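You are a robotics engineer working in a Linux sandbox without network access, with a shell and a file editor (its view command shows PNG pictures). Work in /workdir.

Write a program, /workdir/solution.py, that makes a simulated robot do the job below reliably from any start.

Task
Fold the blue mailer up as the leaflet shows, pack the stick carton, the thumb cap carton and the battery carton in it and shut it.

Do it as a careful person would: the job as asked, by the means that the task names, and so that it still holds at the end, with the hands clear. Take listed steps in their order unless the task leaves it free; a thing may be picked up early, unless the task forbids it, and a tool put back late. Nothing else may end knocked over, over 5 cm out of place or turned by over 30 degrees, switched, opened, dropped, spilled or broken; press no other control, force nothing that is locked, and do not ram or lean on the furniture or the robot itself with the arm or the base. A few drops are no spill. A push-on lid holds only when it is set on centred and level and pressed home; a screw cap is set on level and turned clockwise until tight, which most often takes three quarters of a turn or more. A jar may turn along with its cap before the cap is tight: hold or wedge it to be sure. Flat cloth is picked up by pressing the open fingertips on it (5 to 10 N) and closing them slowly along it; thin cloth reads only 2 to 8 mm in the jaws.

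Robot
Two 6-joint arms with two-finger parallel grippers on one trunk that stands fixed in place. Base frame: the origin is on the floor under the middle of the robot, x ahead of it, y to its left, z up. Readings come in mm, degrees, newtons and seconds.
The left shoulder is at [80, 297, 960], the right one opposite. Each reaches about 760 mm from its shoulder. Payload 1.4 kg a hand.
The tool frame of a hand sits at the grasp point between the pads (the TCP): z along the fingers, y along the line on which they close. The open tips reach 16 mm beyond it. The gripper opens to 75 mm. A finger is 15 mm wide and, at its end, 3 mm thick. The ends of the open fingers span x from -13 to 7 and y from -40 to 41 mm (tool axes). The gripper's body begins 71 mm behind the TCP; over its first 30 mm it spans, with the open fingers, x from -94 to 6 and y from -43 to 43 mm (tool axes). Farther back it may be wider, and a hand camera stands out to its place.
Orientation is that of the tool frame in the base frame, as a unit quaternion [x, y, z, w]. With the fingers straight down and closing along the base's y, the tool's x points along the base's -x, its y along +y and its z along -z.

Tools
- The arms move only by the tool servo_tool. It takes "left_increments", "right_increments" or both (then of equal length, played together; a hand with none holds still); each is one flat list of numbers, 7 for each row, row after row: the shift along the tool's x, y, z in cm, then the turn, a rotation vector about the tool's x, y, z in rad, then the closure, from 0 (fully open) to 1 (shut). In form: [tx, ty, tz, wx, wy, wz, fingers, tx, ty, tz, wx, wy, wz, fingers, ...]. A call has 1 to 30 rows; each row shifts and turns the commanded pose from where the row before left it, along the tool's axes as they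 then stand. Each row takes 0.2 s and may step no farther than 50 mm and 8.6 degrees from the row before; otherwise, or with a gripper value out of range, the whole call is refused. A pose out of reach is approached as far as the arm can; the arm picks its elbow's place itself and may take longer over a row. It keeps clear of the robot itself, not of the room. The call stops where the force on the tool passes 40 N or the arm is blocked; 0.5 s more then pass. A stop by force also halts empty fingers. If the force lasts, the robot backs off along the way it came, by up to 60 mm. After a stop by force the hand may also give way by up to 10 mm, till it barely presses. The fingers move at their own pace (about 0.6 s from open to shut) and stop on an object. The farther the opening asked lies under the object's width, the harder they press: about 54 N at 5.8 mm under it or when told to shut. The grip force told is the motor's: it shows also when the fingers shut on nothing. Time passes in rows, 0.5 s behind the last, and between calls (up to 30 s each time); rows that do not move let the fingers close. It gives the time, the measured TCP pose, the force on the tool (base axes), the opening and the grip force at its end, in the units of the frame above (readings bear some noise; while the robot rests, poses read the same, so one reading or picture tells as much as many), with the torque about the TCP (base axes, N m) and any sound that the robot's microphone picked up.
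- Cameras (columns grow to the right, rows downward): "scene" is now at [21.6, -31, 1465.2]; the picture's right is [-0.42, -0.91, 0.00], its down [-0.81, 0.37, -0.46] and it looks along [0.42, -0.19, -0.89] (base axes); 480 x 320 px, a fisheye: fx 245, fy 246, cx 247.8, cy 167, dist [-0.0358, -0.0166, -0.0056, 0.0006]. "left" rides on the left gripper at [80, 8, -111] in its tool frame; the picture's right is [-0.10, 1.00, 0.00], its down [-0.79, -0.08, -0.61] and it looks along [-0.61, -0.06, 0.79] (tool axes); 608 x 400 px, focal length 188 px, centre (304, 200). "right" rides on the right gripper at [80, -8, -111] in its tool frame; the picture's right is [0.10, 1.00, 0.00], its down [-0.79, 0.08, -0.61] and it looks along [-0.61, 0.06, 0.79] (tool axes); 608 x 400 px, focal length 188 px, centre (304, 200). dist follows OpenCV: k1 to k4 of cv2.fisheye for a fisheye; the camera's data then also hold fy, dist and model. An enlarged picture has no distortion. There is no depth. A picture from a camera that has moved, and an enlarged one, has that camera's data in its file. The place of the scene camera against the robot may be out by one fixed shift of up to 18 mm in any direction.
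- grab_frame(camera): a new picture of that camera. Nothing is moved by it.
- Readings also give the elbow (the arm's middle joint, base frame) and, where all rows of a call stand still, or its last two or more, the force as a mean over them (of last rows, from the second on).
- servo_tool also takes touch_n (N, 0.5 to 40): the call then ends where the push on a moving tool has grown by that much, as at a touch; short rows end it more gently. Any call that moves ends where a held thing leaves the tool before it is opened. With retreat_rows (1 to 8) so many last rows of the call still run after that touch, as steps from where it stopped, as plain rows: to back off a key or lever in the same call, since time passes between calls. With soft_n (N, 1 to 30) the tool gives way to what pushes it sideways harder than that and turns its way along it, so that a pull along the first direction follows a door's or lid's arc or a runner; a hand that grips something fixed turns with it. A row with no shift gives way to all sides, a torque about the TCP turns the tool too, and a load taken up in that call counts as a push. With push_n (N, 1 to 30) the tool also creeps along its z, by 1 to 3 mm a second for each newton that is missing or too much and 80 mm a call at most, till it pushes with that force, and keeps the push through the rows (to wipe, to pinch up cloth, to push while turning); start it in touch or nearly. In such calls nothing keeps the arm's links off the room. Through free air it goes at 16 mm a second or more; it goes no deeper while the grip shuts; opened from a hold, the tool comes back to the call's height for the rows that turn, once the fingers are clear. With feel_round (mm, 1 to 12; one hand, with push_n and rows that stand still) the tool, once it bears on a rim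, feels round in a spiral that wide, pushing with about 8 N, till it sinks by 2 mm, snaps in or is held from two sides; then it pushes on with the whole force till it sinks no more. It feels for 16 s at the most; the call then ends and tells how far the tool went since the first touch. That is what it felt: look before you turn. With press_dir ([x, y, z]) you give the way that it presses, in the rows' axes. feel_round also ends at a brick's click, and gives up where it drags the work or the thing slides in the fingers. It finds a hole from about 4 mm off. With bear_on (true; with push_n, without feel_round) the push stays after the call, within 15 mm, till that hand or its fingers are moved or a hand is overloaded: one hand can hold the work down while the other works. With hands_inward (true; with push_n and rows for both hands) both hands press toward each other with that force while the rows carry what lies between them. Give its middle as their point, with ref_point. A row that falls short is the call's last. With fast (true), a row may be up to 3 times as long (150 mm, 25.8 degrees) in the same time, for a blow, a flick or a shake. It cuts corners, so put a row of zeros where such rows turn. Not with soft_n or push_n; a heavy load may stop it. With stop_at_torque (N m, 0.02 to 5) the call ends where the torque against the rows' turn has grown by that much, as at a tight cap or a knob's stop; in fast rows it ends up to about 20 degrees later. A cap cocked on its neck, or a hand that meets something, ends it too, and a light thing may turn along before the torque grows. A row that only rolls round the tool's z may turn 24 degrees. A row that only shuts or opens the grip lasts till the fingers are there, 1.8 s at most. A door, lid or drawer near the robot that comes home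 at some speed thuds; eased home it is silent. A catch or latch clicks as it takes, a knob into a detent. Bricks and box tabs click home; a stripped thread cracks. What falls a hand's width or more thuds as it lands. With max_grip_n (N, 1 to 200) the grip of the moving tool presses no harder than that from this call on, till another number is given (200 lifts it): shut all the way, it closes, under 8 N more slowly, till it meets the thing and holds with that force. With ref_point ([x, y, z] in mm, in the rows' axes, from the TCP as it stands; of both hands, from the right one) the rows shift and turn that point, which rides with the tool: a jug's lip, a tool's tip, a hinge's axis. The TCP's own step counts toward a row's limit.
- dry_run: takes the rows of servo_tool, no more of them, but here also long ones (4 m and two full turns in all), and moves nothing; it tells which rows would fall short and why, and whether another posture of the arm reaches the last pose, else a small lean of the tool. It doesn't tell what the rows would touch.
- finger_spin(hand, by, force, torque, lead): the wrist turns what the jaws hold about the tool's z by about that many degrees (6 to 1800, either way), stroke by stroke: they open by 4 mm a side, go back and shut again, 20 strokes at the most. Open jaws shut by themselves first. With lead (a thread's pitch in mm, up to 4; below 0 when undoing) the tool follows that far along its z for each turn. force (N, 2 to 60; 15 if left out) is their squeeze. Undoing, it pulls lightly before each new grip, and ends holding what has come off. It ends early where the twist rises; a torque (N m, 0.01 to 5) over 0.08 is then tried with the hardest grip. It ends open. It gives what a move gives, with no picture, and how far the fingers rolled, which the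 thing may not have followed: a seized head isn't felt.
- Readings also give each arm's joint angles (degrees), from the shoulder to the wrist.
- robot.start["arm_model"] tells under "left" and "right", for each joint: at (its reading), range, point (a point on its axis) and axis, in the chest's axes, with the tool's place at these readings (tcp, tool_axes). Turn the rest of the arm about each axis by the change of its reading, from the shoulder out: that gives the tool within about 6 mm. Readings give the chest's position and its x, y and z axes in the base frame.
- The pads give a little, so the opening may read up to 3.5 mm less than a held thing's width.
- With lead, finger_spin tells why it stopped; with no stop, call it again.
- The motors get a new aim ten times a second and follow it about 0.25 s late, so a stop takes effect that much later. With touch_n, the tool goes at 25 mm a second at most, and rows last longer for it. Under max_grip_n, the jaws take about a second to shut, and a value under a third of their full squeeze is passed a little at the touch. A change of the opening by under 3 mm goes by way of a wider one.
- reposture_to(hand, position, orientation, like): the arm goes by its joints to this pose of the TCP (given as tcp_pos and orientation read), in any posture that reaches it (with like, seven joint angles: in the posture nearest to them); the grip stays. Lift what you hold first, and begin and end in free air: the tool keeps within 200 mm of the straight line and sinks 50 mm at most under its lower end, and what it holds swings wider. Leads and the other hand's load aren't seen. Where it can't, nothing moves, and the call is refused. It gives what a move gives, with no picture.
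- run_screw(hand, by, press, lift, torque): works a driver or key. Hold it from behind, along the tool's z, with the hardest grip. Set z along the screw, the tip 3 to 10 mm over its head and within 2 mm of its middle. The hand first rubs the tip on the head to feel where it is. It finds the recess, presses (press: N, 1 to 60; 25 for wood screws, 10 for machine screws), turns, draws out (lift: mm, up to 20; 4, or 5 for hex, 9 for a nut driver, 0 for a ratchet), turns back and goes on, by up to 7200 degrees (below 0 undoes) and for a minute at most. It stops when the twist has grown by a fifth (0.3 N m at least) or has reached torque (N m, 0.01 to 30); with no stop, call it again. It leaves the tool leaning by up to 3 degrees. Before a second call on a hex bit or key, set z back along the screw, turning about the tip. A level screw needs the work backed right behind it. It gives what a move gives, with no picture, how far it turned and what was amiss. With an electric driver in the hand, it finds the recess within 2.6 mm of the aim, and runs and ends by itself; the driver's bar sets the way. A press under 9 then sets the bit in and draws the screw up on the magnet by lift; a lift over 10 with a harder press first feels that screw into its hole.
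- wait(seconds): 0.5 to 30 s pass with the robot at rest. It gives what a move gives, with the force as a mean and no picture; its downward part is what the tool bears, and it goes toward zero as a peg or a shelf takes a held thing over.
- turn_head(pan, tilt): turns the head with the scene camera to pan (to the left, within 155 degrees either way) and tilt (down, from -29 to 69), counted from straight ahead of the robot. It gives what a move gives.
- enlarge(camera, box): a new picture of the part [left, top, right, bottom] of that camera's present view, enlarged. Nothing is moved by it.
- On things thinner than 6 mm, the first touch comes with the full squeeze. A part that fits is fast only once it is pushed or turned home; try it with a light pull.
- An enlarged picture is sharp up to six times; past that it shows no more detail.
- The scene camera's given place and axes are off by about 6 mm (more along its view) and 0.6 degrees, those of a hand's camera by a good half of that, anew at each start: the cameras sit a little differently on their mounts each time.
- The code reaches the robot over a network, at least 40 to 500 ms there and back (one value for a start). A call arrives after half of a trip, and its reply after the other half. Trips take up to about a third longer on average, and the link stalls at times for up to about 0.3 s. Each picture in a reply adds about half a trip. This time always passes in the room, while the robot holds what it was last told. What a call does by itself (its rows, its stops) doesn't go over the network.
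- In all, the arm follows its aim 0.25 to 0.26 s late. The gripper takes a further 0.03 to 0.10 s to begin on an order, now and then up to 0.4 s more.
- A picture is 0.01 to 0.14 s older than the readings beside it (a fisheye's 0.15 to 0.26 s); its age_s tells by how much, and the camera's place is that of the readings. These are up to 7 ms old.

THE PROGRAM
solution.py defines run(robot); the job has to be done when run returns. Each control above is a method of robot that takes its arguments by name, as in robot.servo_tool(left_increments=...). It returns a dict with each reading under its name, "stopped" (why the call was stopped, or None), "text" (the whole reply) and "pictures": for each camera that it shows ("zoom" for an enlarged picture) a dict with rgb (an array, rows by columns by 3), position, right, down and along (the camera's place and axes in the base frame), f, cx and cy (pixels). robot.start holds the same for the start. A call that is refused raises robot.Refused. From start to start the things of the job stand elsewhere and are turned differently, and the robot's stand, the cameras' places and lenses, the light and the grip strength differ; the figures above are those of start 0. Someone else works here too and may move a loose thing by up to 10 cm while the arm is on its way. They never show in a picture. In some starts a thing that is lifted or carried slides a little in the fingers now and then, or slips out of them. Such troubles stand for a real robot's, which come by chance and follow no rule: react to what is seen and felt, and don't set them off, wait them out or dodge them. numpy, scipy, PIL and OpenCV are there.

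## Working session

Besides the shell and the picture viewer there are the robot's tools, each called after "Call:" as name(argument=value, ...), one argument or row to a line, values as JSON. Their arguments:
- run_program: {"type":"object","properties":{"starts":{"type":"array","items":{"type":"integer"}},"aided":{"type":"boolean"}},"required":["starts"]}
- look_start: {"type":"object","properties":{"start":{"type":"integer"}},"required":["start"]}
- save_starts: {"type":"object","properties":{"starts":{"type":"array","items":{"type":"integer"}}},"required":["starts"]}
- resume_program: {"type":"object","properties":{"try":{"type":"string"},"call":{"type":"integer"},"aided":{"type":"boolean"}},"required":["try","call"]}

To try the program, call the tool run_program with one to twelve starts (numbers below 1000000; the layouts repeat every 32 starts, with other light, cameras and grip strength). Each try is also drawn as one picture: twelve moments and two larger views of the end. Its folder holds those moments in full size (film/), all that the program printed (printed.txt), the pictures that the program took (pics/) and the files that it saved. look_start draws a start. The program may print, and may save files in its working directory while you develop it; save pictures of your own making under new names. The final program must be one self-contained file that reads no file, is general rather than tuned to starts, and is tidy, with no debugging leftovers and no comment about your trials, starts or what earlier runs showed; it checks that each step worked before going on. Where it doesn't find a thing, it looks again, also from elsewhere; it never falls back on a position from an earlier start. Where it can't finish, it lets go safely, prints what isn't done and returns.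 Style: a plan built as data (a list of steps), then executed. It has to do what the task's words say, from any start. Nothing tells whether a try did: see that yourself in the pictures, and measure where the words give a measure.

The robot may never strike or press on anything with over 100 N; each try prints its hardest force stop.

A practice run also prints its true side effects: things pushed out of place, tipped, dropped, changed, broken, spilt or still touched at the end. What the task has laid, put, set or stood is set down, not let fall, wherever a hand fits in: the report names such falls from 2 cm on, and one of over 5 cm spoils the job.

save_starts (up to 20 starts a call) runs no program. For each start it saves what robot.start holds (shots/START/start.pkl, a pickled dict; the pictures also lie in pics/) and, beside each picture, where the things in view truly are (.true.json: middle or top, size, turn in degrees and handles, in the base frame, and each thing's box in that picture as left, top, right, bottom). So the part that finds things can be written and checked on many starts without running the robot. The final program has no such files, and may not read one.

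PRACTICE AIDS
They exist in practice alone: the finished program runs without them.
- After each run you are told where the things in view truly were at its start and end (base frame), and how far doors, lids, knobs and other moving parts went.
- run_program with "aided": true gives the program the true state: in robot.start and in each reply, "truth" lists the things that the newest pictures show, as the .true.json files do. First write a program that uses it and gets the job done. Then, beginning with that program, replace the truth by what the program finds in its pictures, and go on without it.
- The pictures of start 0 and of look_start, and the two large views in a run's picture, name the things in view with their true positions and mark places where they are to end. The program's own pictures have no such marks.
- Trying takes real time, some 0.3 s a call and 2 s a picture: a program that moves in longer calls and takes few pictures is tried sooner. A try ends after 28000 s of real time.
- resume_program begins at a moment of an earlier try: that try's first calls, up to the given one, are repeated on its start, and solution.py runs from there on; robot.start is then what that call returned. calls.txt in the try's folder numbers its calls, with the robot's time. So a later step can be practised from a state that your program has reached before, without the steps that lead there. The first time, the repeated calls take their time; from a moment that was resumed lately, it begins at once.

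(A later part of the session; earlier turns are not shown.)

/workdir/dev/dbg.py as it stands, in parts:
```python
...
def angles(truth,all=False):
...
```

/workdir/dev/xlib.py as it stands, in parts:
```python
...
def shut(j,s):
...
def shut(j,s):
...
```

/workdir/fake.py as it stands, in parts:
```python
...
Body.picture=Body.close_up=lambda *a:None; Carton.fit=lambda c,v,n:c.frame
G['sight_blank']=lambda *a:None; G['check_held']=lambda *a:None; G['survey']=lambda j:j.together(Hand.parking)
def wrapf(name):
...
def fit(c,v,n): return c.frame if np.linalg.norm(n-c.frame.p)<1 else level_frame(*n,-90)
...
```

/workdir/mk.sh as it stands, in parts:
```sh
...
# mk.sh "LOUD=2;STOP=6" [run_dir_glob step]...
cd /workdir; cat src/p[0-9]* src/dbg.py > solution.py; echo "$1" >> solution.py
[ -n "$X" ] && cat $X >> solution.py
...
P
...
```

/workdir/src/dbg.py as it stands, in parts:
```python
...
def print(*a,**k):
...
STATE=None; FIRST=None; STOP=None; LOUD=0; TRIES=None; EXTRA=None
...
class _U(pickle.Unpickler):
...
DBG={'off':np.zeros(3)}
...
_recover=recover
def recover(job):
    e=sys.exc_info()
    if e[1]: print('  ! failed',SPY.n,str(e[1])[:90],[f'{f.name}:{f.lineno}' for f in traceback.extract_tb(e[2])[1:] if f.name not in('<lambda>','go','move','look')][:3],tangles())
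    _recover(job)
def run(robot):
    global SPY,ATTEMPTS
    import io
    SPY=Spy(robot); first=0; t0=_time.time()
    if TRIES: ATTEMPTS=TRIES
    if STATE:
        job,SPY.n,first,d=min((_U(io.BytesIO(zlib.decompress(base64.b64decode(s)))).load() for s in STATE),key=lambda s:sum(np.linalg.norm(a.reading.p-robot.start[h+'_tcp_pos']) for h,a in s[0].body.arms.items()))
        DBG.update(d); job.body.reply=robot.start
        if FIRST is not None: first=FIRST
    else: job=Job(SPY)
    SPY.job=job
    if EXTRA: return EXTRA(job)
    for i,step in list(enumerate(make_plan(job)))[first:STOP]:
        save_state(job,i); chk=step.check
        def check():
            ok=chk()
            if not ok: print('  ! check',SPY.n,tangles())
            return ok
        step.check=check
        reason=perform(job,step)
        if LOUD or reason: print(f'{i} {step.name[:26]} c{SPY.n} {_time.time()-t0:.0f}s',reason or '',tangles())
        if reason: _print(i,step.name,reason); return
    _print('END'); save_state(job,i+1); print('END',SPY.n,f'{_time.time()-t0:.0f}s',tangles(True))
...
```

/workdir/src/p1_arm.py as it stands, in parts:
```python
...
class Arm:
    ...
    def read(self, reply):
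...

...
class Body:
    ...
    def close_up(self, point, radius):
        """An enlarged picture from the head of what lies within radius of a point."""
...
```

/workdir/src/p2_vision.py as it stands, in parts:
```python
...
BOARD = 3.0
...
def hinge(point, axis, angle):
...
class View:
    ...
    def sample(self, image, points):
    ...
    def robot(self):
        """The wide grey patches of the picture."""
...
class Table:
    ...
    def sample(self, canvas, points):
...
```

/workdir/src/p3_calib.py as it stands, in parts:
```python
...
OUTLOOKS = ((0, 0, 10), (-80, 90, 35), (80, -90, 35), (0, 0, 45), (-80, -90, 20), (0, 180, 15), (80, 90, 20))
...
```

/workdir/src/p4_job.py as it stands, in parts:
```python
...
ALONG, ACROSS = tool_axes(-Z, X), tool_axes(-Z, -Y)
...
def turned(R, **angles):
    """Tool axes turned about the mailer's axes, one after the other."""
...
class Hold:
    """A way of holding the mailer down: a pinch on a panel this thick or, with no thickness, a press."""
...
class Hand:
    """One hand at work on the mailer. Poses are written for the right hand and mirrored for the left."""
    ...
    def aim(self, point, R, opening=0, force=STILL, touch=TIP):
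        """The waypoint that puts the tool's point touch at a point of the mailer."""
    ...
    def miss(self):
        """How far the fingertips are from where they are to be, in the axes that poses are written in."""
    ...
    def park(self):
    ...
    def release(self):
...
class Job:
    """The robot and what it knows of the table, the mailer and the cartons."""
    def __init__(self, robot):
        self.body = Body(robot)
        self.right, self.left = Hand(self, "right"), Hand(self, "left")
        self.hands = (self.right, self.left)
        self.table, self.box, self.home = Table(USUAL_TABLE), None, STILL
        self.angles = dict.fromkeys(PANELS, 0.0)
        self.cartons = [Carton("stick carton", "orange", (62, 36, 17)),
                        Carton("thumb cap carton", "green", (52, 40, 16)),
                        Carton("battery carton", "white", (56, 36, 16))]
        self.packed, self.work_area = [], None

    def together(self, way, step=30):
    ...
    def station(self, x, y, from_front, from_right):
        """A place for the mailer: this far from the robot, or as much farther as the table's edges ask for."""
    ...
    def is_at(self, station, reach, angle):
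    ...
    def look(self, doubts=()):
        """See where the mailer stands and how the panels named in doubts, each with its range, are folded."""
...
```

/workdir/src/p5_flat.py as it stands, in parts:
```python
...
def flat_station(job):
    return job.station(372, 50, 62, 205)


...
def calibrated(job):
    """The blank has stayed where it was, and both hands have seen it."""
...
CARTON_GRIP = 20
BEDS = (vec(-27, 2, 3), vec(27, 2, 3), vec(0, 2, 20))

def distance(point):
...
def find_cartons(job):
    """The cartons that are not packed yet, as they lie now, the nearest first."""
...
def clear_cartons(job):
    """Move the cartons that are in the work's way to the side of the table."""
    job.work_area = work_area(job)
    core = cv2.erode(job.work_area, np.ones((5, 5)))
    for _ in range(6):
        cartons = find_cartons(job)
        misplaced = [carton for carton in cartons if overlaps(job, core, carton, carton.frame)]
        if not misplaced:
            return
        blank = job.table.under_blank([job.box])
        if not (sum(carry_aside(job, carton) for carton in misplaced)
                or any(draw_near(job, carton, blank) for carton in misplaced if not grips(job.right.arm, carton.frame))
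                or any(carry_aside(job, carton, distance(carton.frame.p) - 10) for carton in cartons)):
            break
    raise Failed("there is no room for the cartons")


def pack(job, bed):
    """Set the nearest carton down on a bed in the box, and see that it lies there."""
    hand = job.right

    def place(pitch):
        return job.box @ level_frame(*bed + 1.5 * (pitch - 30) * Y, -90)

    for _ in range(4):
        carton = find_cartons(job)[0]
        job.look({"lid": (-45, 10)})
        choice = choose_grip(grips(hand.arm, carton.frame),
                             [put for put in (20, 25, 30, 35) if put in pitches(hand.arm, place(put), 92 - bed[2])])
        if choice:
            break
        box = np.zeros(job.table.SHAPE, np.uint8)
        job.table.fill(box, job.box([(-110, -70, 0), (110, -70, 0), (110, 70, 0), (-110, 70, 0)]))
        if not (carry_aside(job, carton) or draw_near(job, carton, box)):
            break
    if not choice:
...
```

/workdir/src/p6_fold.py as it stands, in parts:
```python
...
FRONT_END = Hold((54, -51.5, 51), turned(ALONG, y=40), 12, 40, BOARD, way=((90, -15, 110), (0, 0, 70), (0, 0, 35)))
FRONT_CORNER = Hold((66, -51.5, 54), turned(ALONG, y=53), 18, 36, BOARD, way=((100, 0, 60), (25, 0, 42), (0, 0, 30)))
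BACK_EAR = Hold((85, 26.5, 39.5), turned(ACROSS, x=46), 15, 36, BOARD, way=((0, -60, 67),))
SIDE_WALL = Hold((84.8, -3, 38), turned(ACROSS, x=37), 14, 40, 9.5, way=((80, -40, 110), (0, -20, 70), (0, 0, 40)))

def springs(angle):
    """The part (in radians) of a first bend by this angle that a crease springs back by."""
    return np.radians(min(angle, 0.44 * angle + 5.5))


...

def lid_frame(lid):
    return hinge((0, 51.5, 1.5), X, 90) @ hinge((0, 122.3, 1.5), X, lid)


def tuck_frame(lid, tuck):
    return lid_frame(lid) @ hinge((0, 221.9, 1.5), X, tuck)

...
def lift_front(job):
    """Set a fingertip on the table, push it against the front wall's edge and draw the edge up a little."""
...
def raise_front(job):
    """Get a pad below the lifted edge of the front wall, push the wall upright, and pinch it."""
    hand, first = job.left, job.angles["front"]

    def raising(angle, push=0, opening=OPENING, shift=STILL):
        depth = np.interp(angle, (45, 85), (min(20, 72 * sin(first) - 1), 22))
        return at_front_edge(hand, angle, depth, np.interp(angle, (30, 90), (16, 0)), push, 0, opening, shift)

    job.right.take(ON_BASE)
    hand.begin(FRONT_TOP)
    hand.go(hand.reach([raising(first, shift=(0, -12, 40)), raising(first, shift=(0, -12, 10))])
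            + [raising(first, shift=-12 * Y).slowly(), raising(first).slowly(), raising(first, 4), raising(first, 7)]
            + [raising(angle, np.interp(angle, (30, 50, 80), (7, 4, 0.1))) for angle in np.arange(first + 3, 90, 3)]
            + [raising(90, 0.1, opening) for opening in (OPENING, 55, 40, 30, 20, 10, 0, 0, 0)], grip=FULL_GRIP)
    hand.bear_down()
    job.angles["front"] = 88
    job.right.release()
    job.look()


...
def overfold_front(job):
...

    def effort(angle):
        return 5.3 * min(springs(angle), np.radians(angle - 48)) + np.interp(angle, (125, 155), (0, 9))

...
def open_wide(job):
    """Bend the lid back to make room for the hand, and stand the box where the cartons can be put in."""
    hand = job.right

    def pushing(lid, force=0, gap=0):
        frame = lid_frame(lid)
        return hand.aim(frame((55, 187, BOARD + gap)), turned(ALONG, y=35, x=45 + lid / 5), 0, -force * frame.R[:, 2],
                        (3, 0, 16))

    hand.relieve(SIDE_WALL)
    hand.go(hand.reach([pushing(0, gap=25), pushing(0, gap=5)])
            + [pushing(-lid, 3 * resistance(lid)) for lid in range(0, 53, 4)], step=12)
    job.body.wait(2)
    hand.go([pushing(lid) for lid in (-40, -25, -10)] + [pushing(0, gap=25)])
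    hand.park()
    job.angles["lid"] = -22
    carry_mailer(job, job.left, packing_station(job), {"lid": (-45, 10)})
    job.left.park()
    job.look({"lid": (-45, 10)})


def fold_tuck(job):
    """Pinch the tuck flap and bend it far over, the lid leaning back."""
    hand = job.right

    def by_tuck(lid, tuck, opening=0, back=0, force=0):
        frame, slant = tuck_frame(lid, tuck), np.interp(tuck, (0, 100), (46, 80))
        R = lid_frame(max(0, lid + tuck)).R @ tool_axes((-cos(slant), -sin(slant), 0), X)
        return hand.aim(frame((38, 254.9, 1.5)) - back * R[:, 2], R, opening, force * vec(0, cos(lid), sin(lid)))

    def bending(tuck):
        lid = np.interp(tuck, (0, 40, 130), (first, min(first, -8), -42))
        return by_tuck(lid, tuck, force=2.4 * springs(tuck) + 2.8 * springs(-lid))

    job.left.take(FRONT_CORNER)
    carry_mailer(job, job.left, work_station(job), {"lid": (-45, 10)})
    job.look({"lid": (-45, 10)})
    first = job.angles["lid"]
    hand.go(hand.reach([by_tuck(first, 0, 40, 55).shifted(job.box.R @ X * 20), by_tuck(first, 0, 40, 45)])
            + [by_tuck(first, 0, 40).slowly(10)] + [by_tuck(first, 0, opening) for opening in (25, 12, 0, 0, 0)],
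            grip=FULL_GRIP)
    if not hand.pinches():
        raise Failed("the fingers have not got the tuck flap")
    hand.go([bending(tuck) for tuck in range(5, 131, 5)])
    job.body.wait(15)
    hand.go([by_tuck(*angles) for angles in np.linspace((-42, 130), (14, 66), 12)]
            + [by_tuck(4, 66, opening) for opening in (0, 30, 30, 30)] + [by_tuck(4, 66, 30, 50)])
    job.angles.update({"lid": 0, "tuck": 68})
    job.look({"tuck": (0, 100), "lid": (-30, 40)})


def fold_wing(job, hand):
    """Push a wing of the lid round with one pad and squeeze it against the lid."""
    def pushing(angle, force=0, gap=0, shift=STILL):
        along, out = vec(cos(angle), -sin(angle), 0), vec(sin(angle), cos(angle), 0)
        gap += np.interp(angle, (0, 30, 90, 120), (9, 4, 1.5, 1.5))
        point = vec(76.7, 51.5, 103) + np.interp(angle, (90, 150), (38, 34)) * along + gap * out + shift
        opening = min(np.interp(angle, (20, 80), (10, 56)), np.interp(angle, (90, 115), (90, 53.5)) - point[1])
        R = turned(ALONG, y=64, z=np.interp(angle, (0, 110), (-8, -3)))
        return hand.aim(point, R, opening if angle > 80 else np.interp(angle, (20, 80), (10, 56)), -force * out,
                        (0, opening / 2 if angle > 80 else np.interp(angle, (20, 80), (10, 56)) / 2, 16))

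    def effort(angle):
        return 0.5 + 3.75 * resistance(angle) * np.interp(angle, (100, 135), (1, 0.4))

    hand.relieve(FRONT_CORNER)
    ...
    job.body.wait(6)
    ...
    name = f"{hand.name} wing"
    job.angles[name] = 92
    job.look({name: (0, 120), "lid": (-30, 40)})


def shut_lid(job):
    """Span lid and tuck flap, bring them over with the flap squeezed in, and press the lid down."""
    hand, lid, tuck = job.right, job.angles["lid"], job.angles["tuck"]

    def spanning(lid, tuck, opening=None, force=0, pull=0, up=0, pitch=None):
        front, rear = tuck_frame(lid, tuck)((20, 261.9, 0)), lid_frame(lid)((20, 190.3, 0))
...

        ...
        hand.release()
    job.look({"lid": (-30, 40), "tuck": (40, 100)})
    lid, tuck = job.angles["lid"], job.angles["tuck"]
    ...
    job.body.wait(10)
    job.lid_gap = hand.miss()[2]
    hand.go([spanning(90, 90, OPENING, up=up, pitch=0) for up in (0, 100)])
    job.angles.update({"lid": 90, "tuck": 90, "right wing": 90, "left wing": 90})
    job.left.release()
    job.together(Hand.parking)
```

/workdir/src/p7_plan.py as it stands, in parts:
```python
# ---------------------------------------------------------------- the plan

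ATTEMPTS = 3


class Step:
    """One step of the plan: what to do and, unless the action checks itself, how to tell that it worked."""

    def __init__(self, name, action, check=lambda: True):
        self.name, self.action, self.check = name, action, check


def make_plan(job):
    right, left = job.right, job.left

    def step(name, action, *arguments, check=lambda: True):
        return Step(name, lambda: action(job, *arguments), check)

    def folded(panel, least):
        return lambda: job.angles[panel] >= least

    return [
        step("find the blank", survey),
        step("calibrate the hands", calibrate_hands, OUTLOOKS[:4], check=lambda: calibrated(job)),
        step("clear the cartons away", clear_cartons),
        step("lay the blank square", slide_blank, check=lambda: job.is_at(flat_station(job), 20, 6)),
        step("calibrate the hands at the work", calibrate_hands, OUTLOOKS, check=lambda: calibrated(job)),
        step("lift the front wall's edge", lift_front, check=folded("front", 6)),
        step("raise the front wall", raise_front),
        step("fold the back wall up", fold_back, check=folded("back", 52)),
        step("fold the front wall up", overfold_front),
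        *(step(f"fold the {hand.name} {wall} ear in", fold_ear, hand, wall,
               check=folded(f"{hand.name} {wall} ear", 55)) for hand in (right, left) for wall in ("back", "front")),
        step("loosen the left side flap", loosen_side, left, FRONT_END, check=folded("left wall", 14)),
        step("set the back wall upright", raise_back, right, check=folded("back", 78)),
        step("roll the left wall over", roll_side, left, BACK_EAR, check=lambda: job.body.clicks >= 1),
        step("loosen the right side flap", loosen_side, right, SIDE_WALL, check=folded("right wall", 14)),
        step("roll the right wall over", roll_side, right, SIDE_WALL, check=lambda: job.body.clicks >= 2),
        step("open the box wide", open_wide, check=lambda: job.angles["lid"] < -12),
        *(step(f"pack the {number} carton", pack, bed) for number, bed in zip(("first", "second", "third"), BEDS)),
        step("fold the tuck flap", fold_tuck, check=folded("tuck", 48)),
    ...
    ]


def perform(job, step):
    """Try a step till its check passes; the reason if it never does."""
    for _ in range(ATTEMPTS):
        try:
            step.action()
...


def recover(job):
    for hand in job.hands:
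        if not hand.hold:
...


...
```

View /workdir/m.png

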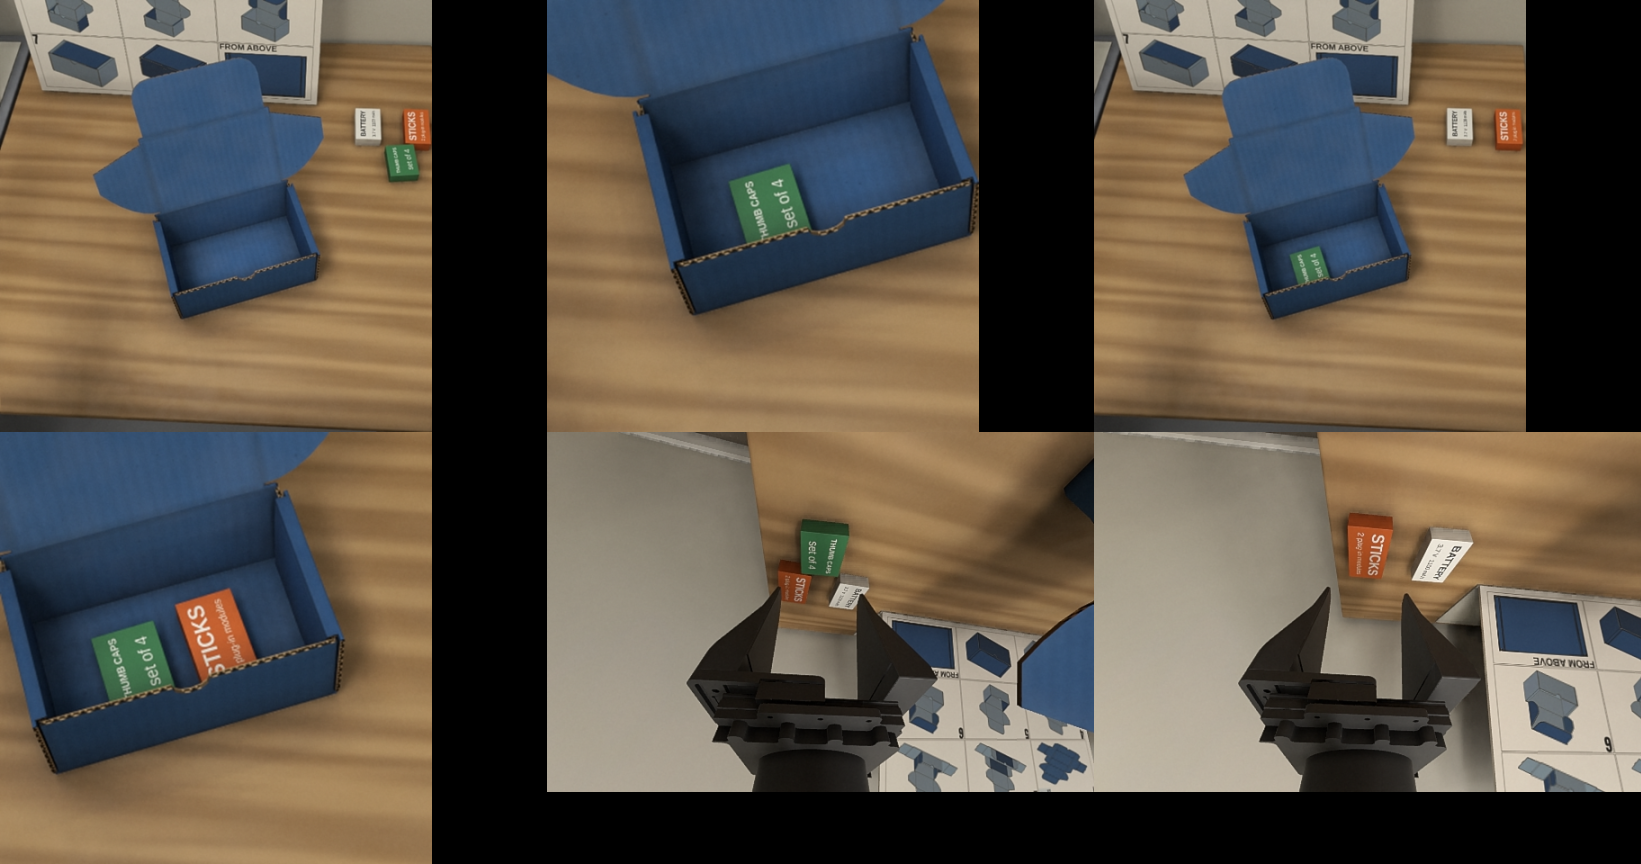

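```bash
cd /workdir; python3 - <<'E'
p='src/p5_flat.py'; s=open(p).read()
s=s.replace('''def pack(job, bed):
    """Set the nearest carton down on a bed in the box, and see that it lies there."""
    hand = job.right
''','''def note_packed(job):
    """Count as packed each carton of whose colour a wide patch shows in the box's opening."""
    job.right.park()
    job.look(LEANING)
    view = job.body.close_up(job.box((0, 0, 40)), 130)
    opening = job.box(np.moveaxis(np.mgrid[-76:77:2, -46:47:2, 72:73][..., 0], 0, -1))
    for carton in job.cartons:
        patch = cv2.blur(view.sample(np.float32(view.carton(carton.colour)), opening), (13, 13), borderType=0).max()
        print("   patch", carton.colour, round(float(patch), 2))
        if patch > 0.5 and carton not in job.packed:
            job.packed.append(carton)


def pack(job, number):
    """Set the nearest carton down on the next bed in the box."""
    hand, bed = job.right, BEDS[number]
''')
s=s.replace('''    for _ in range(4):
        carton = find_cartons(job)[0]
        job.look({"lid": (-45, 10)})
''','''    if job.retrying:
        note_packed(job)
    if len(job.packed) > number:
        return
    for _ in range(4):
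        carton = find_cartons(job)[0]
''')
a=s.index('    hand.park()\n    seen = carton.fit(job.body.close_up(place(put)')
s=s[:a]+'    note_packed(job)\n\n\n'
s=s.replace('''BEDS = (''','''LEANING = {"back": (75, 95), "lid": (-45, 30)}
BEDS = (''')
open(p,'w').write(s)
p='src/p4_job.py'; s=open(p).read()
s=s.replace("self.packed, self.work_area = [], None","self.packed, self.work_area, self.retrying = [], None, False")
open(p,'w').write(s)
p='src/p7_plan.py'; s=open(p).read()
s=s.replace('''        *(step(f"pack the {number} carton", pack, bed) for number, bed in zip(("first", "second", "third"), BEDS)),''','''        *(step(f"pack the {word} carton", pack, number, check=lambda number=number: len(job.packed) > number)
          for number, word in enumerate(("first", "second", "third"))),''')
s=s.replace('''    for _ in range(ATTEMPTS):
        try:''','''    for attempt in range(ATTEMPTS):
        job.retrying = attempt > 0
        try:''')
open(p,'w').write(s)
p='src/p6_fold.py'; s=open(p).read()
s=s.replace('{"lid": (-45, 10)}','LEANING')
s=s.replace('''def lid_frame(lid):
    return hinge((0, 51.5, 1.5), X, 90) @ hinge((0, 122.3, 1.5), X, lid)


def tuck_frame(lid, tuck):
    return lid_frame(lid) @ hinge((0, 221.9, 1.5), X, tuck)''','''def lid_frame(lid, wall=90):
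    return hinge((0, 51.5, 1.5), X, wall) @ hinge((0, 122.3, 1.5), X, lid)


def tuck_frame(lid, tuck, wall=90):
    return lid_frame(lid, wall) @ hinge((0, 221.9, 1.5), X, tuck)''')
s=s.replace('''    job.angles["lid"] = -22
''','''    job.angles.update({"back": 84, "lid": -22})
''')
s=s.replace('''        frame, slant = tuck_frame(lid, tuck), np.interp(tuck, (0, 100), (46, 80))
        R = lid_frame(max(0, lid + tuck)).R''','''        wall, slant = np.interp(lid, (0, 14), (job.angles["back"], 90)), np.interp(tuck, (0, 100), (46, 80))
        frame = tuck_frame(lid, tuck, wall)
        R = lid_frame(max(0, lid + tuck + wall - 90)).R''')
s=s.replace('''    job.look({"tuck": (0, 100), "lid": (-30, 40)})''','''    job.look({**LEANING, "tuck": (0, 100)})''')
s=s.replace('''job.look({name: (0, 120), "lid": (-30, 40)})''','''job.look({**LEANING, name: (0, 120)})''')
s=s.replace('''job.look({"lid": (-30, 40), "tuck": (40, 100)})''','''job.look({**LEANING, "tuck": (40, 100)})''')
open(p,'w').write(s)
s=open('fake.py').read()
s=s.replace("G['sight_blank']=","G['note_packed']=lambda j:(j.right.park(),j.packed.append(min((c for c in j.cartons if c not in j.packed),key=lambda c:distance(c.frame.p))))\nG['sight_blank']=")
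open('fake.py','w').write(s)
E
python3 fake.py 21 10 -a -w 18:26; ./mk.sh "LOUD=2;TRIES=1" 097 18
```

```text
21 c:w(494, -174) c:g(560, -174) c:o(614, -102) | |
10 c:o(512, -88) c:w(584, -88) d:g(564, 22) c:g(650, -88) | |
resume runs/097_start21 call 210
```

Call:
resume_program(
  try="097_start21",
  call=210,
  aided=true,
)

```text
start 21: the program ran to its end; ended at 848 s after 97 calls; force stops 0; side effects: none; picture: runs/099_start21/film.png
truly, at the start (base frame, mm): blue mailer middle [283.0, 149.0, 741.0], turned -88.0 degrees; stick carton middle [270.0, -143.0, 748.0], turned 121.0 degrees; blue mailer inside top [287.0, 150.0, 743.0], turned -88.0 degrees; thumb cap carton middle [556.0, -120.0, 748.0], turned 6.0 degrees; battery carton middle [453.0, -123.0, 748.0], turned 61.0 degrees; blue mailer back wall middle [370.0, 153.0, 741.0], turned to -0.0 degrees (shut 90.0, open 0.0); blue mailer front wall middle [196.0, 146.0, 741.0], turned to -0.0 degrees (shut 90.0, open 0.0); blue mailer left outer wall middle [277.0, 273.0, 741.0], turned to -0.0 degrees (shut 90.0, open 0.0); blue mailer left back ear middle [364.0, 261.0, 741.0], turned to 0.0 degrees (shut 90.0, open 0.0); blue mailer right outer wall middle [288.0, 25.0, 741.0], turned to -0.0 degrees (shut 90.0, open 0.0); blue mailer right back ear middle [373.0, 45.0, 741.0], turned to 0.0 degrees (shut 90.0, open 0.0); blue mailer left front ear middle [193.0, 253.0, 741.0], turned to -0.0 degrees (shut 90.0, open 0.0); blue mailer right front ear middle [202.0, 38.0, 741.0], turned to -0.0 degrees (shut 90.0, open 0.0); blue mailer left wall top middle [276.0, 312.0, 741.0], turned to -0.0 degrees (shut 90.0, open 0.0); blue mailer lid middle [455.0, 157.0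, 741.0], turned to -0.0 degrees (shut 90.0, open 0.0); blue mailer right wall top middle [290.0, -13.0, 741.0], turned to -0.0 degrees (shut 90.0, open 0.0)
truly, at the end (base frame, mm): blue mailer middle [400.0, 11.0, 741.0], turned -89.0 degrees; stick carton middle [395.0, -16.0, 751.0], turned 3.0 degrees; blue mailer inside top [404.0, 11.0, 743.0], turned -89.0 degrees; thumb cap carton middle [394.0, 39.0, 751.0], turned 2.0 degrees; battery carton middle [409.0, 13.0, 768.0], turned 4.0 degrees; yellow lead middle [302.0, 524.0, 743.0]; black lead middle [301.0, 618.0, 743.0]; blue mailer right wall top middle [401.0, -74.0, 812.0], turned to 90.6 degrees (shut 90.0, open 0.0); blue mailer right outer wall middle [401.0, -77.0, 777.0], turned to 89.6 degrees (shut 90.0, open 0.0); blue mailer left wall top middle [399.0, 96.0, 813.0], turned to 88.9 degrees (shut 90.0, open 0.0); blue mailer right inner wall middle [401.0, -70.0, 778.0], turned to 88.8 degrees (shut 90.0, open 0.0); blue mailer right lid wing middle [401.0, -63.0, 788.0], turned to 95.7 degrees (shut 90.0, open 0.0); blue mailer left front ear middle [369.0, 96.0, 776.0], turned to 90.0 degrees (shut 90.0, open 0.0); blue mailer left outer wall middle [399.0, 100.0, 777.0], turned to 89.6 degrees (shut 90.0, open 0.0); blue mailer left inner wall middle [399.0, 92.0, 778.0], turned to 90.5 degrees (shut 90.0, open 0.0); blue mailer left lid wing middle [399.0, 86.0, 788.0], turned to 95.6 degrees (shut 90.0, open 0.0)
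truly, parts that move: blue mailer back wall turns from 90 (shut) to 0 (open) degrees: -0 at the start, -0 to 91.1 on the way, 91.1 at the end; blue mailer front wall turns from 90 (shut) to 0 (open) degrees: -0 at the start, -0 to 91.1 on the way, 89.2 at the end; blue mailer left outer wall turns from 90 (shut) to 0 (open) degrees: -0 at the start, -0 to 90.4 on the way, 89.6 at the end; blue mailer left back ear turns from 90 (shut) to 0 (open) degrees: 0 at the start, 0 to 89.6 on the way, 89.4 at the end; blue mailer right outer wall turns from 90 (shut) to 0 (open) degrees: -0 at the start, -0 to 89.6 on the way, 89.6 at the end; blue mailer right back ear turns from 90 (shut) to 0 (open) degrees: 0 at the start, 0 to 89.4 on the way, 89.4 at the end; blue mailer left front ear turns from 90 (shut) to 0 (open) degrees: -0 at the start, -0 to 90.2 on the way, 90 at the end; blue mailer right front ear turns from 90 (shut) to 0 (open) degrees: -0 at the start, -0 to 89.5 on the way, 89.5 at the end
END
```

```bash
cd /workdir; grep -v "pick_up\|r pack\| park" runs/099*/log.txt
```

```text
      211 l bear_down  [ 3. -3. -4.] F [-1.  1.  9.] w8.6 M(388,11,4) BW=88 FW=90 LBE=90 LFE=90 LIW=91 LOW=90 LWT=90 RIW=91 ROW=90 RWT=88
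      212 r open_wide  [-0. -1. -3.] F [ 1. -4.  2.] w0.0 M(388,11,4) BW=83 L=-46
      214 r open_wide  [ 2.  0. -0.] F [-2.  4.  0.] w0.0 M(388,11,4) L=-24
      216 l carry_mailer  [ 3. -2.  0.] F [ 1. -2.  5.] w8.6 M(390,96,21) 
    look 217 e(0,4,-0) BW=82/83 L=-22/-23 mis2175
      218 l bear_down  [ 3. -2. -2.] F [-1. -2. 13.] w8.6 M(389,96,20) 
      219 l release  [ 1. -1.  4.] F [-2. -0.  0.] w31.7 M(389,96,20) 
    look 221 e(-0,2,-0) BW=82/83 L=-21/-23 mis2143
18 open the box wide c221 50s  M(389,96,20) 
    look 237 e(-0,1,-0) BW=82/83 L=-21/-23 mis4179
   patch orange 0.0
   patch green 0.9
   patch white 0.23
19 pack the first carton c238 93s  M(390,96,20) 
    look 252 e(-0,1,-0) BW=82/83 L=-21/-23 mis6308
   patch orange 0.69
   patch green 0.9
   patch white 0.23
20 pack the second carton c253 134s  M(390,96,20) 
    look 265 e(-0,1,-0) BW=82/83 L=-21/-23 mis4820
   patch orange 0.64
   patch green 0.87
   patch white 0.96
21 pack the third carton c266 175s  M(390,96,20) 
      267 l take  [-10.   5.  11.] F [ 1. -0.  7.] w2.3 M(397,99,20) 
      268 l bear_down  [-6.  4.  6.] F [-0. -3. 20.] w2.3 M(397,99,20) 
      269 l carry_mailer  [-4.  7. 10.] F [ 3.  1. 10.] w2.3 M(396,21,0) 
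    look 270 e(-0,3,0) BW=86/83 L=-28/-22 mis3631
      271 l carry_mailer  [-2.  3.  4.] F [ 2. -1.  5.] w2.3 M(391,13,0) 
    look 272 e(-1,3,0) BW=86/83 L=-28/-22 mis4404
      273 l bear_down  [ 2. -3. -0.] F [ 4. -6. 24.] w2.3 M(391,12,0) 
    look 274 e(-1,3,0) BW=86/83 L=-27/-22 mis4357
      275 r fold_tuck  [ 0. -6.  0.] F [1. 1. 3.] w3.6 M(392,12,0) L=-31 TF=33
      276 r fold_tuck  [ 5.  2. -2.] F [-1. -1.  4.] w2.1 M(392,12,1) L=-40 TF=131
      278 r fold_tuck  [-3.  2.  1.] F [-2.  3. -2.] w30.4 M(394,11,1) L=3 TF=67
    look 279 e(1,1,0) BW=86/85 L=0/3 TF=72/67 mis1124
22 fold the tuck flap c279 297s  M(394,11,1) 
      280 l bear_down  [ 0. -2. -0.] F [ 2.  0. 20.] w2.3 M(394,11,1) 
      282 r fold_wing  [-4. -2. -0.] F [ 2. -2.  0.] w56.2 M(394,11,1) BW=91 RLW=100
      283 r fold_wing  [5. 8. 0.] F [ 3. -3.  1.] w15.9 M(394,11,1) BW=85 RLW=163
      285 r fold_wing  [ 1.  0. -3.] F [-1. -3. -0.] w55.9 M(395,11,1) RLW=96
    look 286 e(-0,3,0) BW=86/86 L=4/2 RLW=97/96 mis2608
23 fold the right wing c286 357s  M(395,11,1) 
      287 r take  [-8. -2.  9.] F [ 2. -2.  8.] w2.3 M(396,11,2) 
      288 r bear_down  [-6. -4.  5.] F [ 5. -2. 25.] w2.3 M(396,11,2) 
      289 l release  [-2. -2.  1.] F [-1. -1. -0.] w25.2 M(397,11,2) 
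    look 290 e(-0,3,-1)  mis2572
      291 l fold_wing  [-3. -2.  2.] F [ 2. -2. -0.] w56.4 M(397,12,2) LLW=99
      292 l fold_wing  [3. 4. 2.] F [ 2. -3.  1.] w18.5 M(398,11,1) BW=88 LLW=163 L=-0
      294 l fold_wing  [-0. -4. -1.] F [-1. -2.  0.] w56.4 M(399,11,1) LLW=96
    look 295 e(-0,2,0) BW=86/88 L=8/-0 LLW=97/96 mis2651
24 fold the left wing c295 446s  M(399,11,1) 
      296 l take  [ 5. -5. -1.] F [2. 1. 5.] w0.0 M(399,12,1) 
      297 l bear_down  [ 7. -6. -4.] F [ 0. -3. 22.] w0.0 M(399,12,1) 
      298 r release  [-1. -1.  0.] F [ 0. -0. -1.] w25.2 M(399,12,1) 
    look 299 e(1,3,0) BW=86/88 L=8/2 TF=59/65 mis2573
      300 r shut_lid  [ 0.  2. -3.] F [ 0.  1. -1.] w64.0 M(399,12,1) L=5 TF=70
      302 r shut_lid  [  3.  -9. -10.] F [ 2. -3.  5.] w39.8 M(399,11,1) L=67 TF=115
      303 r shut_lid  [ 5.  6. -7.] F [ 3. -0. 16.] w74.9 M(399,11,1) L=92 TF=88
      305 r shut_lid  [ 3.  4. -2.] F [ 1. -1. -2.] w74.9 M(400,11,1) L=88 TF=92
      306 l release  [0. 0. 1.] F [-2.  2. -1.] w0.0 M(400,11,1) 
25 shut the lid c307 558s  M(400,11,1) 
END 307 558s M(400,11,1) BW=91 FW=89 LBE=89 LFE=90 LIW=90 LLW=96 LOW=90 LWT=89 L=88 RBE=89 RFE=90 RIW=89 RLW=96 ROW=90 RWT=91 TF=92
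```

View /workdir/runs/099_start21/film.png

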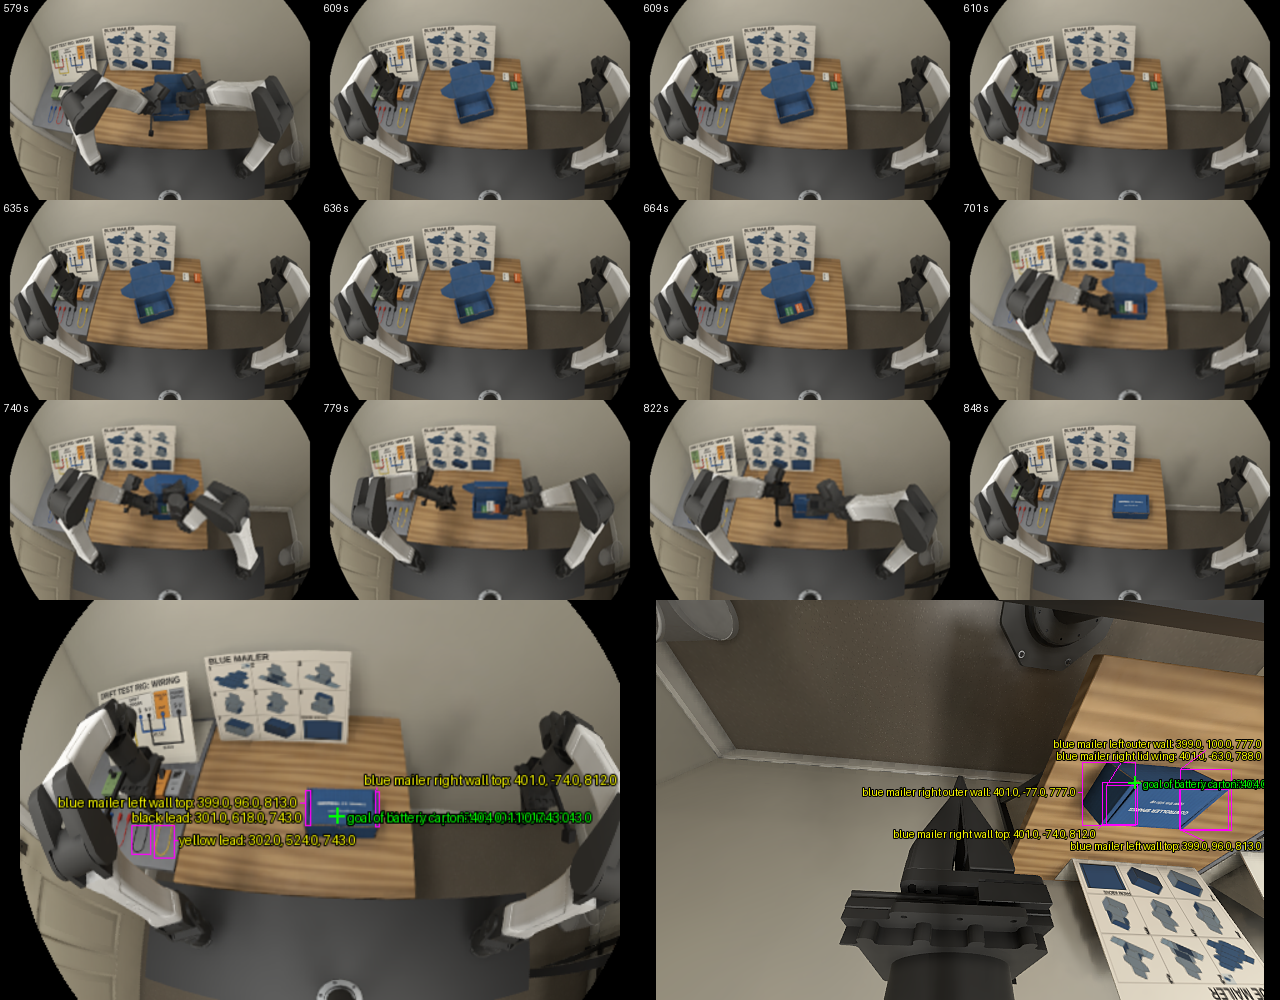

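```bash
cd /workdir; mkdir -p keep; cp -r src keep/src_099
```

```text
(no output)
```

```bash
cd /workdir; python3 - <<'E'
p='src/p6_fold.py'; s=open(p).read()
s=s.replace('FRONT_CORNER = Hold((66, -51.5, 54), turned(ALONG, y=53), 18, 36, BOARD, way=((100, 0, 60), (25, 0, 42), (0, 0, 30)))',
 'FRONT_CORNER = Hold((52, -51.5, 60), turned(ALONG, y=53), 18, 36, BOARD, way=((110, 0, 60), (35, 0, 40), (10, 0, 22)))')
a=s.index('        opening = min(np.interp(angle, (20, 80), (10, 56))'); b=s.index('    def effort(angle):\n        return 0.5 + 3.75')
s=s[:a]+'''        opening = np.interp(angle, (20, 80), (10, 56))
        if angle > 80:
            opening = min(opening, np.interp(angle, (90, 115), (90, 53.5)) - point[1])
        R = turned(ALONG, y=64, z=np.interp(angle, (0, 110), (-8, -3)))
        return hand.aim(point, R, opening, -force * out, (0, opening / 2, 16))

'''+s[b:]
s=s.replace('''    hand, lid, tuck = job.right, job.angles["lid"], job.angles["tuck"]

    def spanning''','''    hand = job.right

    def spanning''')
s=s.replace('''    job.lid_gap = hand.miss()[2]
''','')
s=s.replace('''    job.angles.update({"lid": 90, "tuck": 90, "right wing": 90, "left wing": 90})
    job.left.release()
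    job.together(Hand.parking)
''','''    job.angles.update({"back": 90, "lid": 90, "tuck": 90})
    job.left.release()
    job.together(Hand.parking)
    job.look(SHUTTING)
''')
s=s.replace('''    job.look({**LEANING, "tuck": (40, 100)})
    lid, tuck''','''    job.look(SHUTTING)
    lid, tuck''')
s=s.replace('''

def springs(angle):''','''
SHUTTING = {"lid": (-30, 95), "tuck": (40, 100)}


def springs(angle):''')
s=s.replace('''    hand, first = job.left, job.angles["front"]

    def raising''','''    if job.angles["front"] < 6:
        lift_front(job)
    hand, first = job.left, max(job.angles["front"], 6)

    def raising''')
open(p,'w').write(s)
p='src/p5_flat.py'; s=open(p).read()
s=s.replace('''    return job.station(372, 50, 62, 205)''','''    """The front wall's edge is to lie well on the table or well beyond its edge, so that a fingertip gets at it."""
    return job.station(372, 50, 62 if job.table.front > 270 else 150, 205)''')
s=s.replace('''    for _ in range(6):
        cartons = find_cartons(job)''','''    for _ in range(10):
        cartons = find_cartons(job)''')
s=s.replace('''    if job.retrying:
        note_packed(job)
''','')
s=s.replace('''        print("   patch", carton.colour, round(float(patch), 2))
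''','''        print("   patch", carton.colour, round(float(patch), 2))  # DBG
''')
open(p,'w').write(s)
p='src/p4_job.py'; s=open(p).read()
s=s.replace("self.packed, self.work_area, self.retrying = [], None, False","self.packed, self.work_area = [], None")
open(p,'w').write(s)
open('src/p7_plan.py','w').write('''# ---------------------------------------------------------------- the plan

ATTEMPTS = 4


class Step:
    """One step of the plan.

    An action raises Failed if it sees that it cannot go on; check tells afterward whether it worked. Before
    another attempt, review takes a fresh look at whatever the failed one may have changed."""

    def __init__(self, name, action, check, review):
        self.name, self.action, self.check, self.review = name, action, check, review


def make_plan(job):
    right, left = job.right, job.left

    def step(name, action, *arguments, check=lambda: True, review=lambda: None):
        return Step(name, lambda: action(job, *arguments), check, review)

    def fold(name, panel, least, action, *arguments, **doubts):
        return step(name, action, *arguments, check=lambda: job.angles[panel] >= least,
                    review=lambda: job.look({panel: (-30, 120), **doubts}))

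    def roll(hand, hold, clicks):
        return step(f"roll the {hand.name} wall over", roll_side, hand, hold, check=lambda: job.body.clicks >= clicks,
                    review=lambda: job.look({f"{hand.name} {part}": (0, 110) for part in ("wall", "top", "inner")}))

    def packing(word, number):
        return step(f"pack the {word} carton", pack, number, check=lambda: len(job.packed) > number,
                    review=lambda: note_packed(job))

    return [
        step("find the blank", survey),
        step("calibrate the hands", calibrate_hands, OUTLOOKS[:4], check=lambda: calibrated(job)),
        step("clear the cartons away", clear_cartons),
        step("lay the blank square", slide_blank, check=lambda: job.is_at(flat_station(job), 20, 6),
             review=job.look_at_blank),
        step("calibrate the hands at the work", calibrate_hands, OUTLOOKS, check=lambda: calibrated(job)),
        fold("lift the front wall's edge", "front", 6, lift_front),
        fold("raise the front wall", "front", 80, raise_front),
        fold("fold the back wall up", "back", 52, fold_back),
        fold("fold the front wall up", "front", 80, overfold_front),
        *(fold(f"fold the {hand.name} {wall} ear in", f"{hand.name} {wall} ear", 55, fold_ear, hand, wall)
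          for hand in (right, left) for wall in ("back", "front")),
        fold("loosen the left side flap", "left wall", 14, loosen_side, left, FRONT_END),
        fold("set the back wall upright", "back", 78, raise_back, right),
        roll(left, BACK_EAR, 1),
        fold("loosen the right side flap", "right wall", 14, loosen_side, right, SIDE_WALL),
        roll(right, SIDE_WALL, 2),
        step("open the box wide", open_wide, check=lambda: job.angles["back"] + job.angles["lid"] < 76,
             review=lambda: job.look(LEANING)),
        *(packing(word, number) for number, word in enumerate(("first", "second", "third"))),
        fold("fold the tuck flap", "tuck", 48, fold_tuck, **LEANING),
        *(fold(f"fold the {hand.name} wing", f"{hand.name} wing", 70, fold_wing, hand) for hand in (right, left)),
        fold("shut the lid", "lid", 80, shut_lid),
    ]


def perform(job, step):
    """Try a step till its check passes; the reason if it never does."""
    for attempt in range(ATTEMPTS):
        try:
            if attempt:
                step.review()
            step.action()
            if step.check():
                return None
            reason = "its check failed"
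        except Failed as failure:
            reason = str(failure)
            recover(job)
    return reason


def recover(job, let_go=False):
    """Bring the hands that hold nothing, or both, out of the work."""
    for hand in job.hands:
        if let_go or not hand.hold:
            for action in (hand.release, hand.back_off, hand.park):
                try:
                    action()
                except Failed:
                    continue


def run(robot):
    job = Job(robot)
    plan = make_plan(job)
    for number, step in enumerate(plan):
        reason = perform(job, step)
        if reason:
            recover(job, let_go=True)
            print(f"Could not {step.name}: {reason}.")
            print("Not done:", ", ".join(later.name for later in plan[number:]))
            return
    print("The mailer is folded, packed and shut.")
''')
s=open('src/dbg.py').read()
s=s.replace("    if STATE:\n","    if STATE and robot.start['time']>1:\n")
s=s.replace("def recover(job):\n    e=","def recover(job,*a,**k):\n    e=").replace("    _recover(job)\n","    _recover(job,*a,**k)\n")
open('src/dbg.py','w').write(s)
E
python3 fake.py -a 3:26 2>&1 | grep -v "c:\| | \|^[0-9]* | " | cut -c1-170 | head -60
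```

```text
0 5 lift the front wall's edge 125 arms=7 [8, 8]<lambda>
0 6 raise the front wall 60 arms=15 [8, 8]release
0 15 roll the left wall over 138 arms=18 [34, 34]roll_side
0 17 roll the right wall over 120 arms=16 [34, 34]roll_side
0 22 fold the tuck flap 128 arms=10 [8, 8]fold_tuck
1 5 lift the front wall's edge 125 arms=7 [8, 8]<lambda>
1 6 raise the front wall 60 arms=16 [8, 8]release
1 15 roll the left wall over 138 arms=18 [34, 34]roll_side
1 17 roll the right wall over 120 arms=16 [34, 34]roll_side
1 22 fold the tuck flap 128 arms=10 [8, 8]fold_tuck
2 5 lift the front wall's edge 125 arms=7 [8, 8]<lambda>
2 6 raise the front wall 60 arms=16 [8, 8]release
2 15 roll the left wall over 138 arms=18 [34, 34]roll_side
2 17 roll the right wall over 120 arms=16 [34, 34]roll_side
2 22 fold the tuck flap 128 arms=10 [8, 8]fold_tuck
3 5 lift the front wall's edge 125 arms=7 [8, 8]<lambda>
3 6 raise the front wall 60 arms=15 [8, 8]release
3 15 roll the left wall over 138 arms=18 [34, 34]roll_side
3 17 roll the right wall over 120 arms=16 [34, 34]roll_side
3 22 fold the tuck flap 128 arms=10 [8, 8]fold_tuck
4 5 lift the front wall's edge 125 arms=7 [8, 8]<lambda>
4 6 raise the front wall 60 arms=16 [8, 8]release
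4 15 roll the left wall over 138 arms=18 [34, 34]roll_side
4 17 roll the right wall over 120 arms=17 [34, 34]roll_side
4 22 fold the tuck flap 128 arms=10 [8, 8]fold_tuck
5 5 lift the front wall's edge 125 arms=7 [8, 8]<lambda>
5 6 raise the front wall 60 arms=15 [8, 8]release
5 15 roll the left wall over 138 arms=18 [34, 34]roll_side
5 17 roll the right wall over 120 arms=16 [34, 34]roll_side
5 22 fold the tuck flap 128 arms=10 [8, 8]fold_tuck
6 5 lift the front wall's edge 125 arms=7 [8, 8]<lambda>
6 6 raise the front wall 60 arms=16 [8, 8]release
6 15 roll the left wall over 138 arms=18 [34, 34]roll_side
6 17 roll the right wall over 120 arms=16 [34, 34]roll_side
6 22 fold the tuck flap 128 arms=10 [8, 8]fold_tuck
7 5 lift the front wall's edge 125 arms=7 [8, 8]<lambda>
7 6 raise the front wall 60 arms=15 [8, 8]release
7 15 roll the left wall over 138 arms=18 [34, 34]roll_side
7 17 roll the right wall over 120 arms=16 [34, 34]roll_side
7 22 fold the tuck flap 128 arms=10 [8, 8]fold_tuck
8 5 lift the front wall's edge 125 arms=7 [8, 8]<lambda>
8 6 raise the front wall 60 arms=16 [8, 8]release
8 15 roll the left wall over 138 arms=18 [34, 34]roll_side
8 17 roll the right wall over 120 arms=16 [34, 34]roll_side
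8 22 fold the tuck flap 128 arms=10 [8, 8]fold_tuck
9 5 lift the front wall's edge 125 arms=7 [8, 8]<lambda>
9 6 raise the front wall 60 arms=16 [8, 8]release
9 15 roll the left wall over 138 arms=18 [34, 34]roll_side
9 17 roll the right wall over 120 arms=16 [34, 34]roll_side
9 22 fold the tuck flap 128 arms=10 [8, 8]fold_tuck
10 5 lift the front wall's edge 125 arms=7 [8, 8]<lambda>
10 6 raise the front wall 60 arms=16 [8, 8]release
10 15 roll the left wall over 138 arms=18 [34, 34]roll_side
10 17 roll the right wall over 120 arms=18 [34, 34]roll_side
10 22 fold the tuck flap 130 arms=10 [8, 8]fold_tuck
11 5 lift the front wall's edge 125 arms=7 [8, 8]<lambda>
11 6 raise the front wall 60 arms=15 [8, 8]release
11 15 roll the left wall over 138 arms=18 [34, 34]roll_side
11 17 roll the right wall over 120 arms=16 [34, 34]roll_side
11 22 fold the tuck flap 128 arms=10 [8, 8]fold_tuck
```

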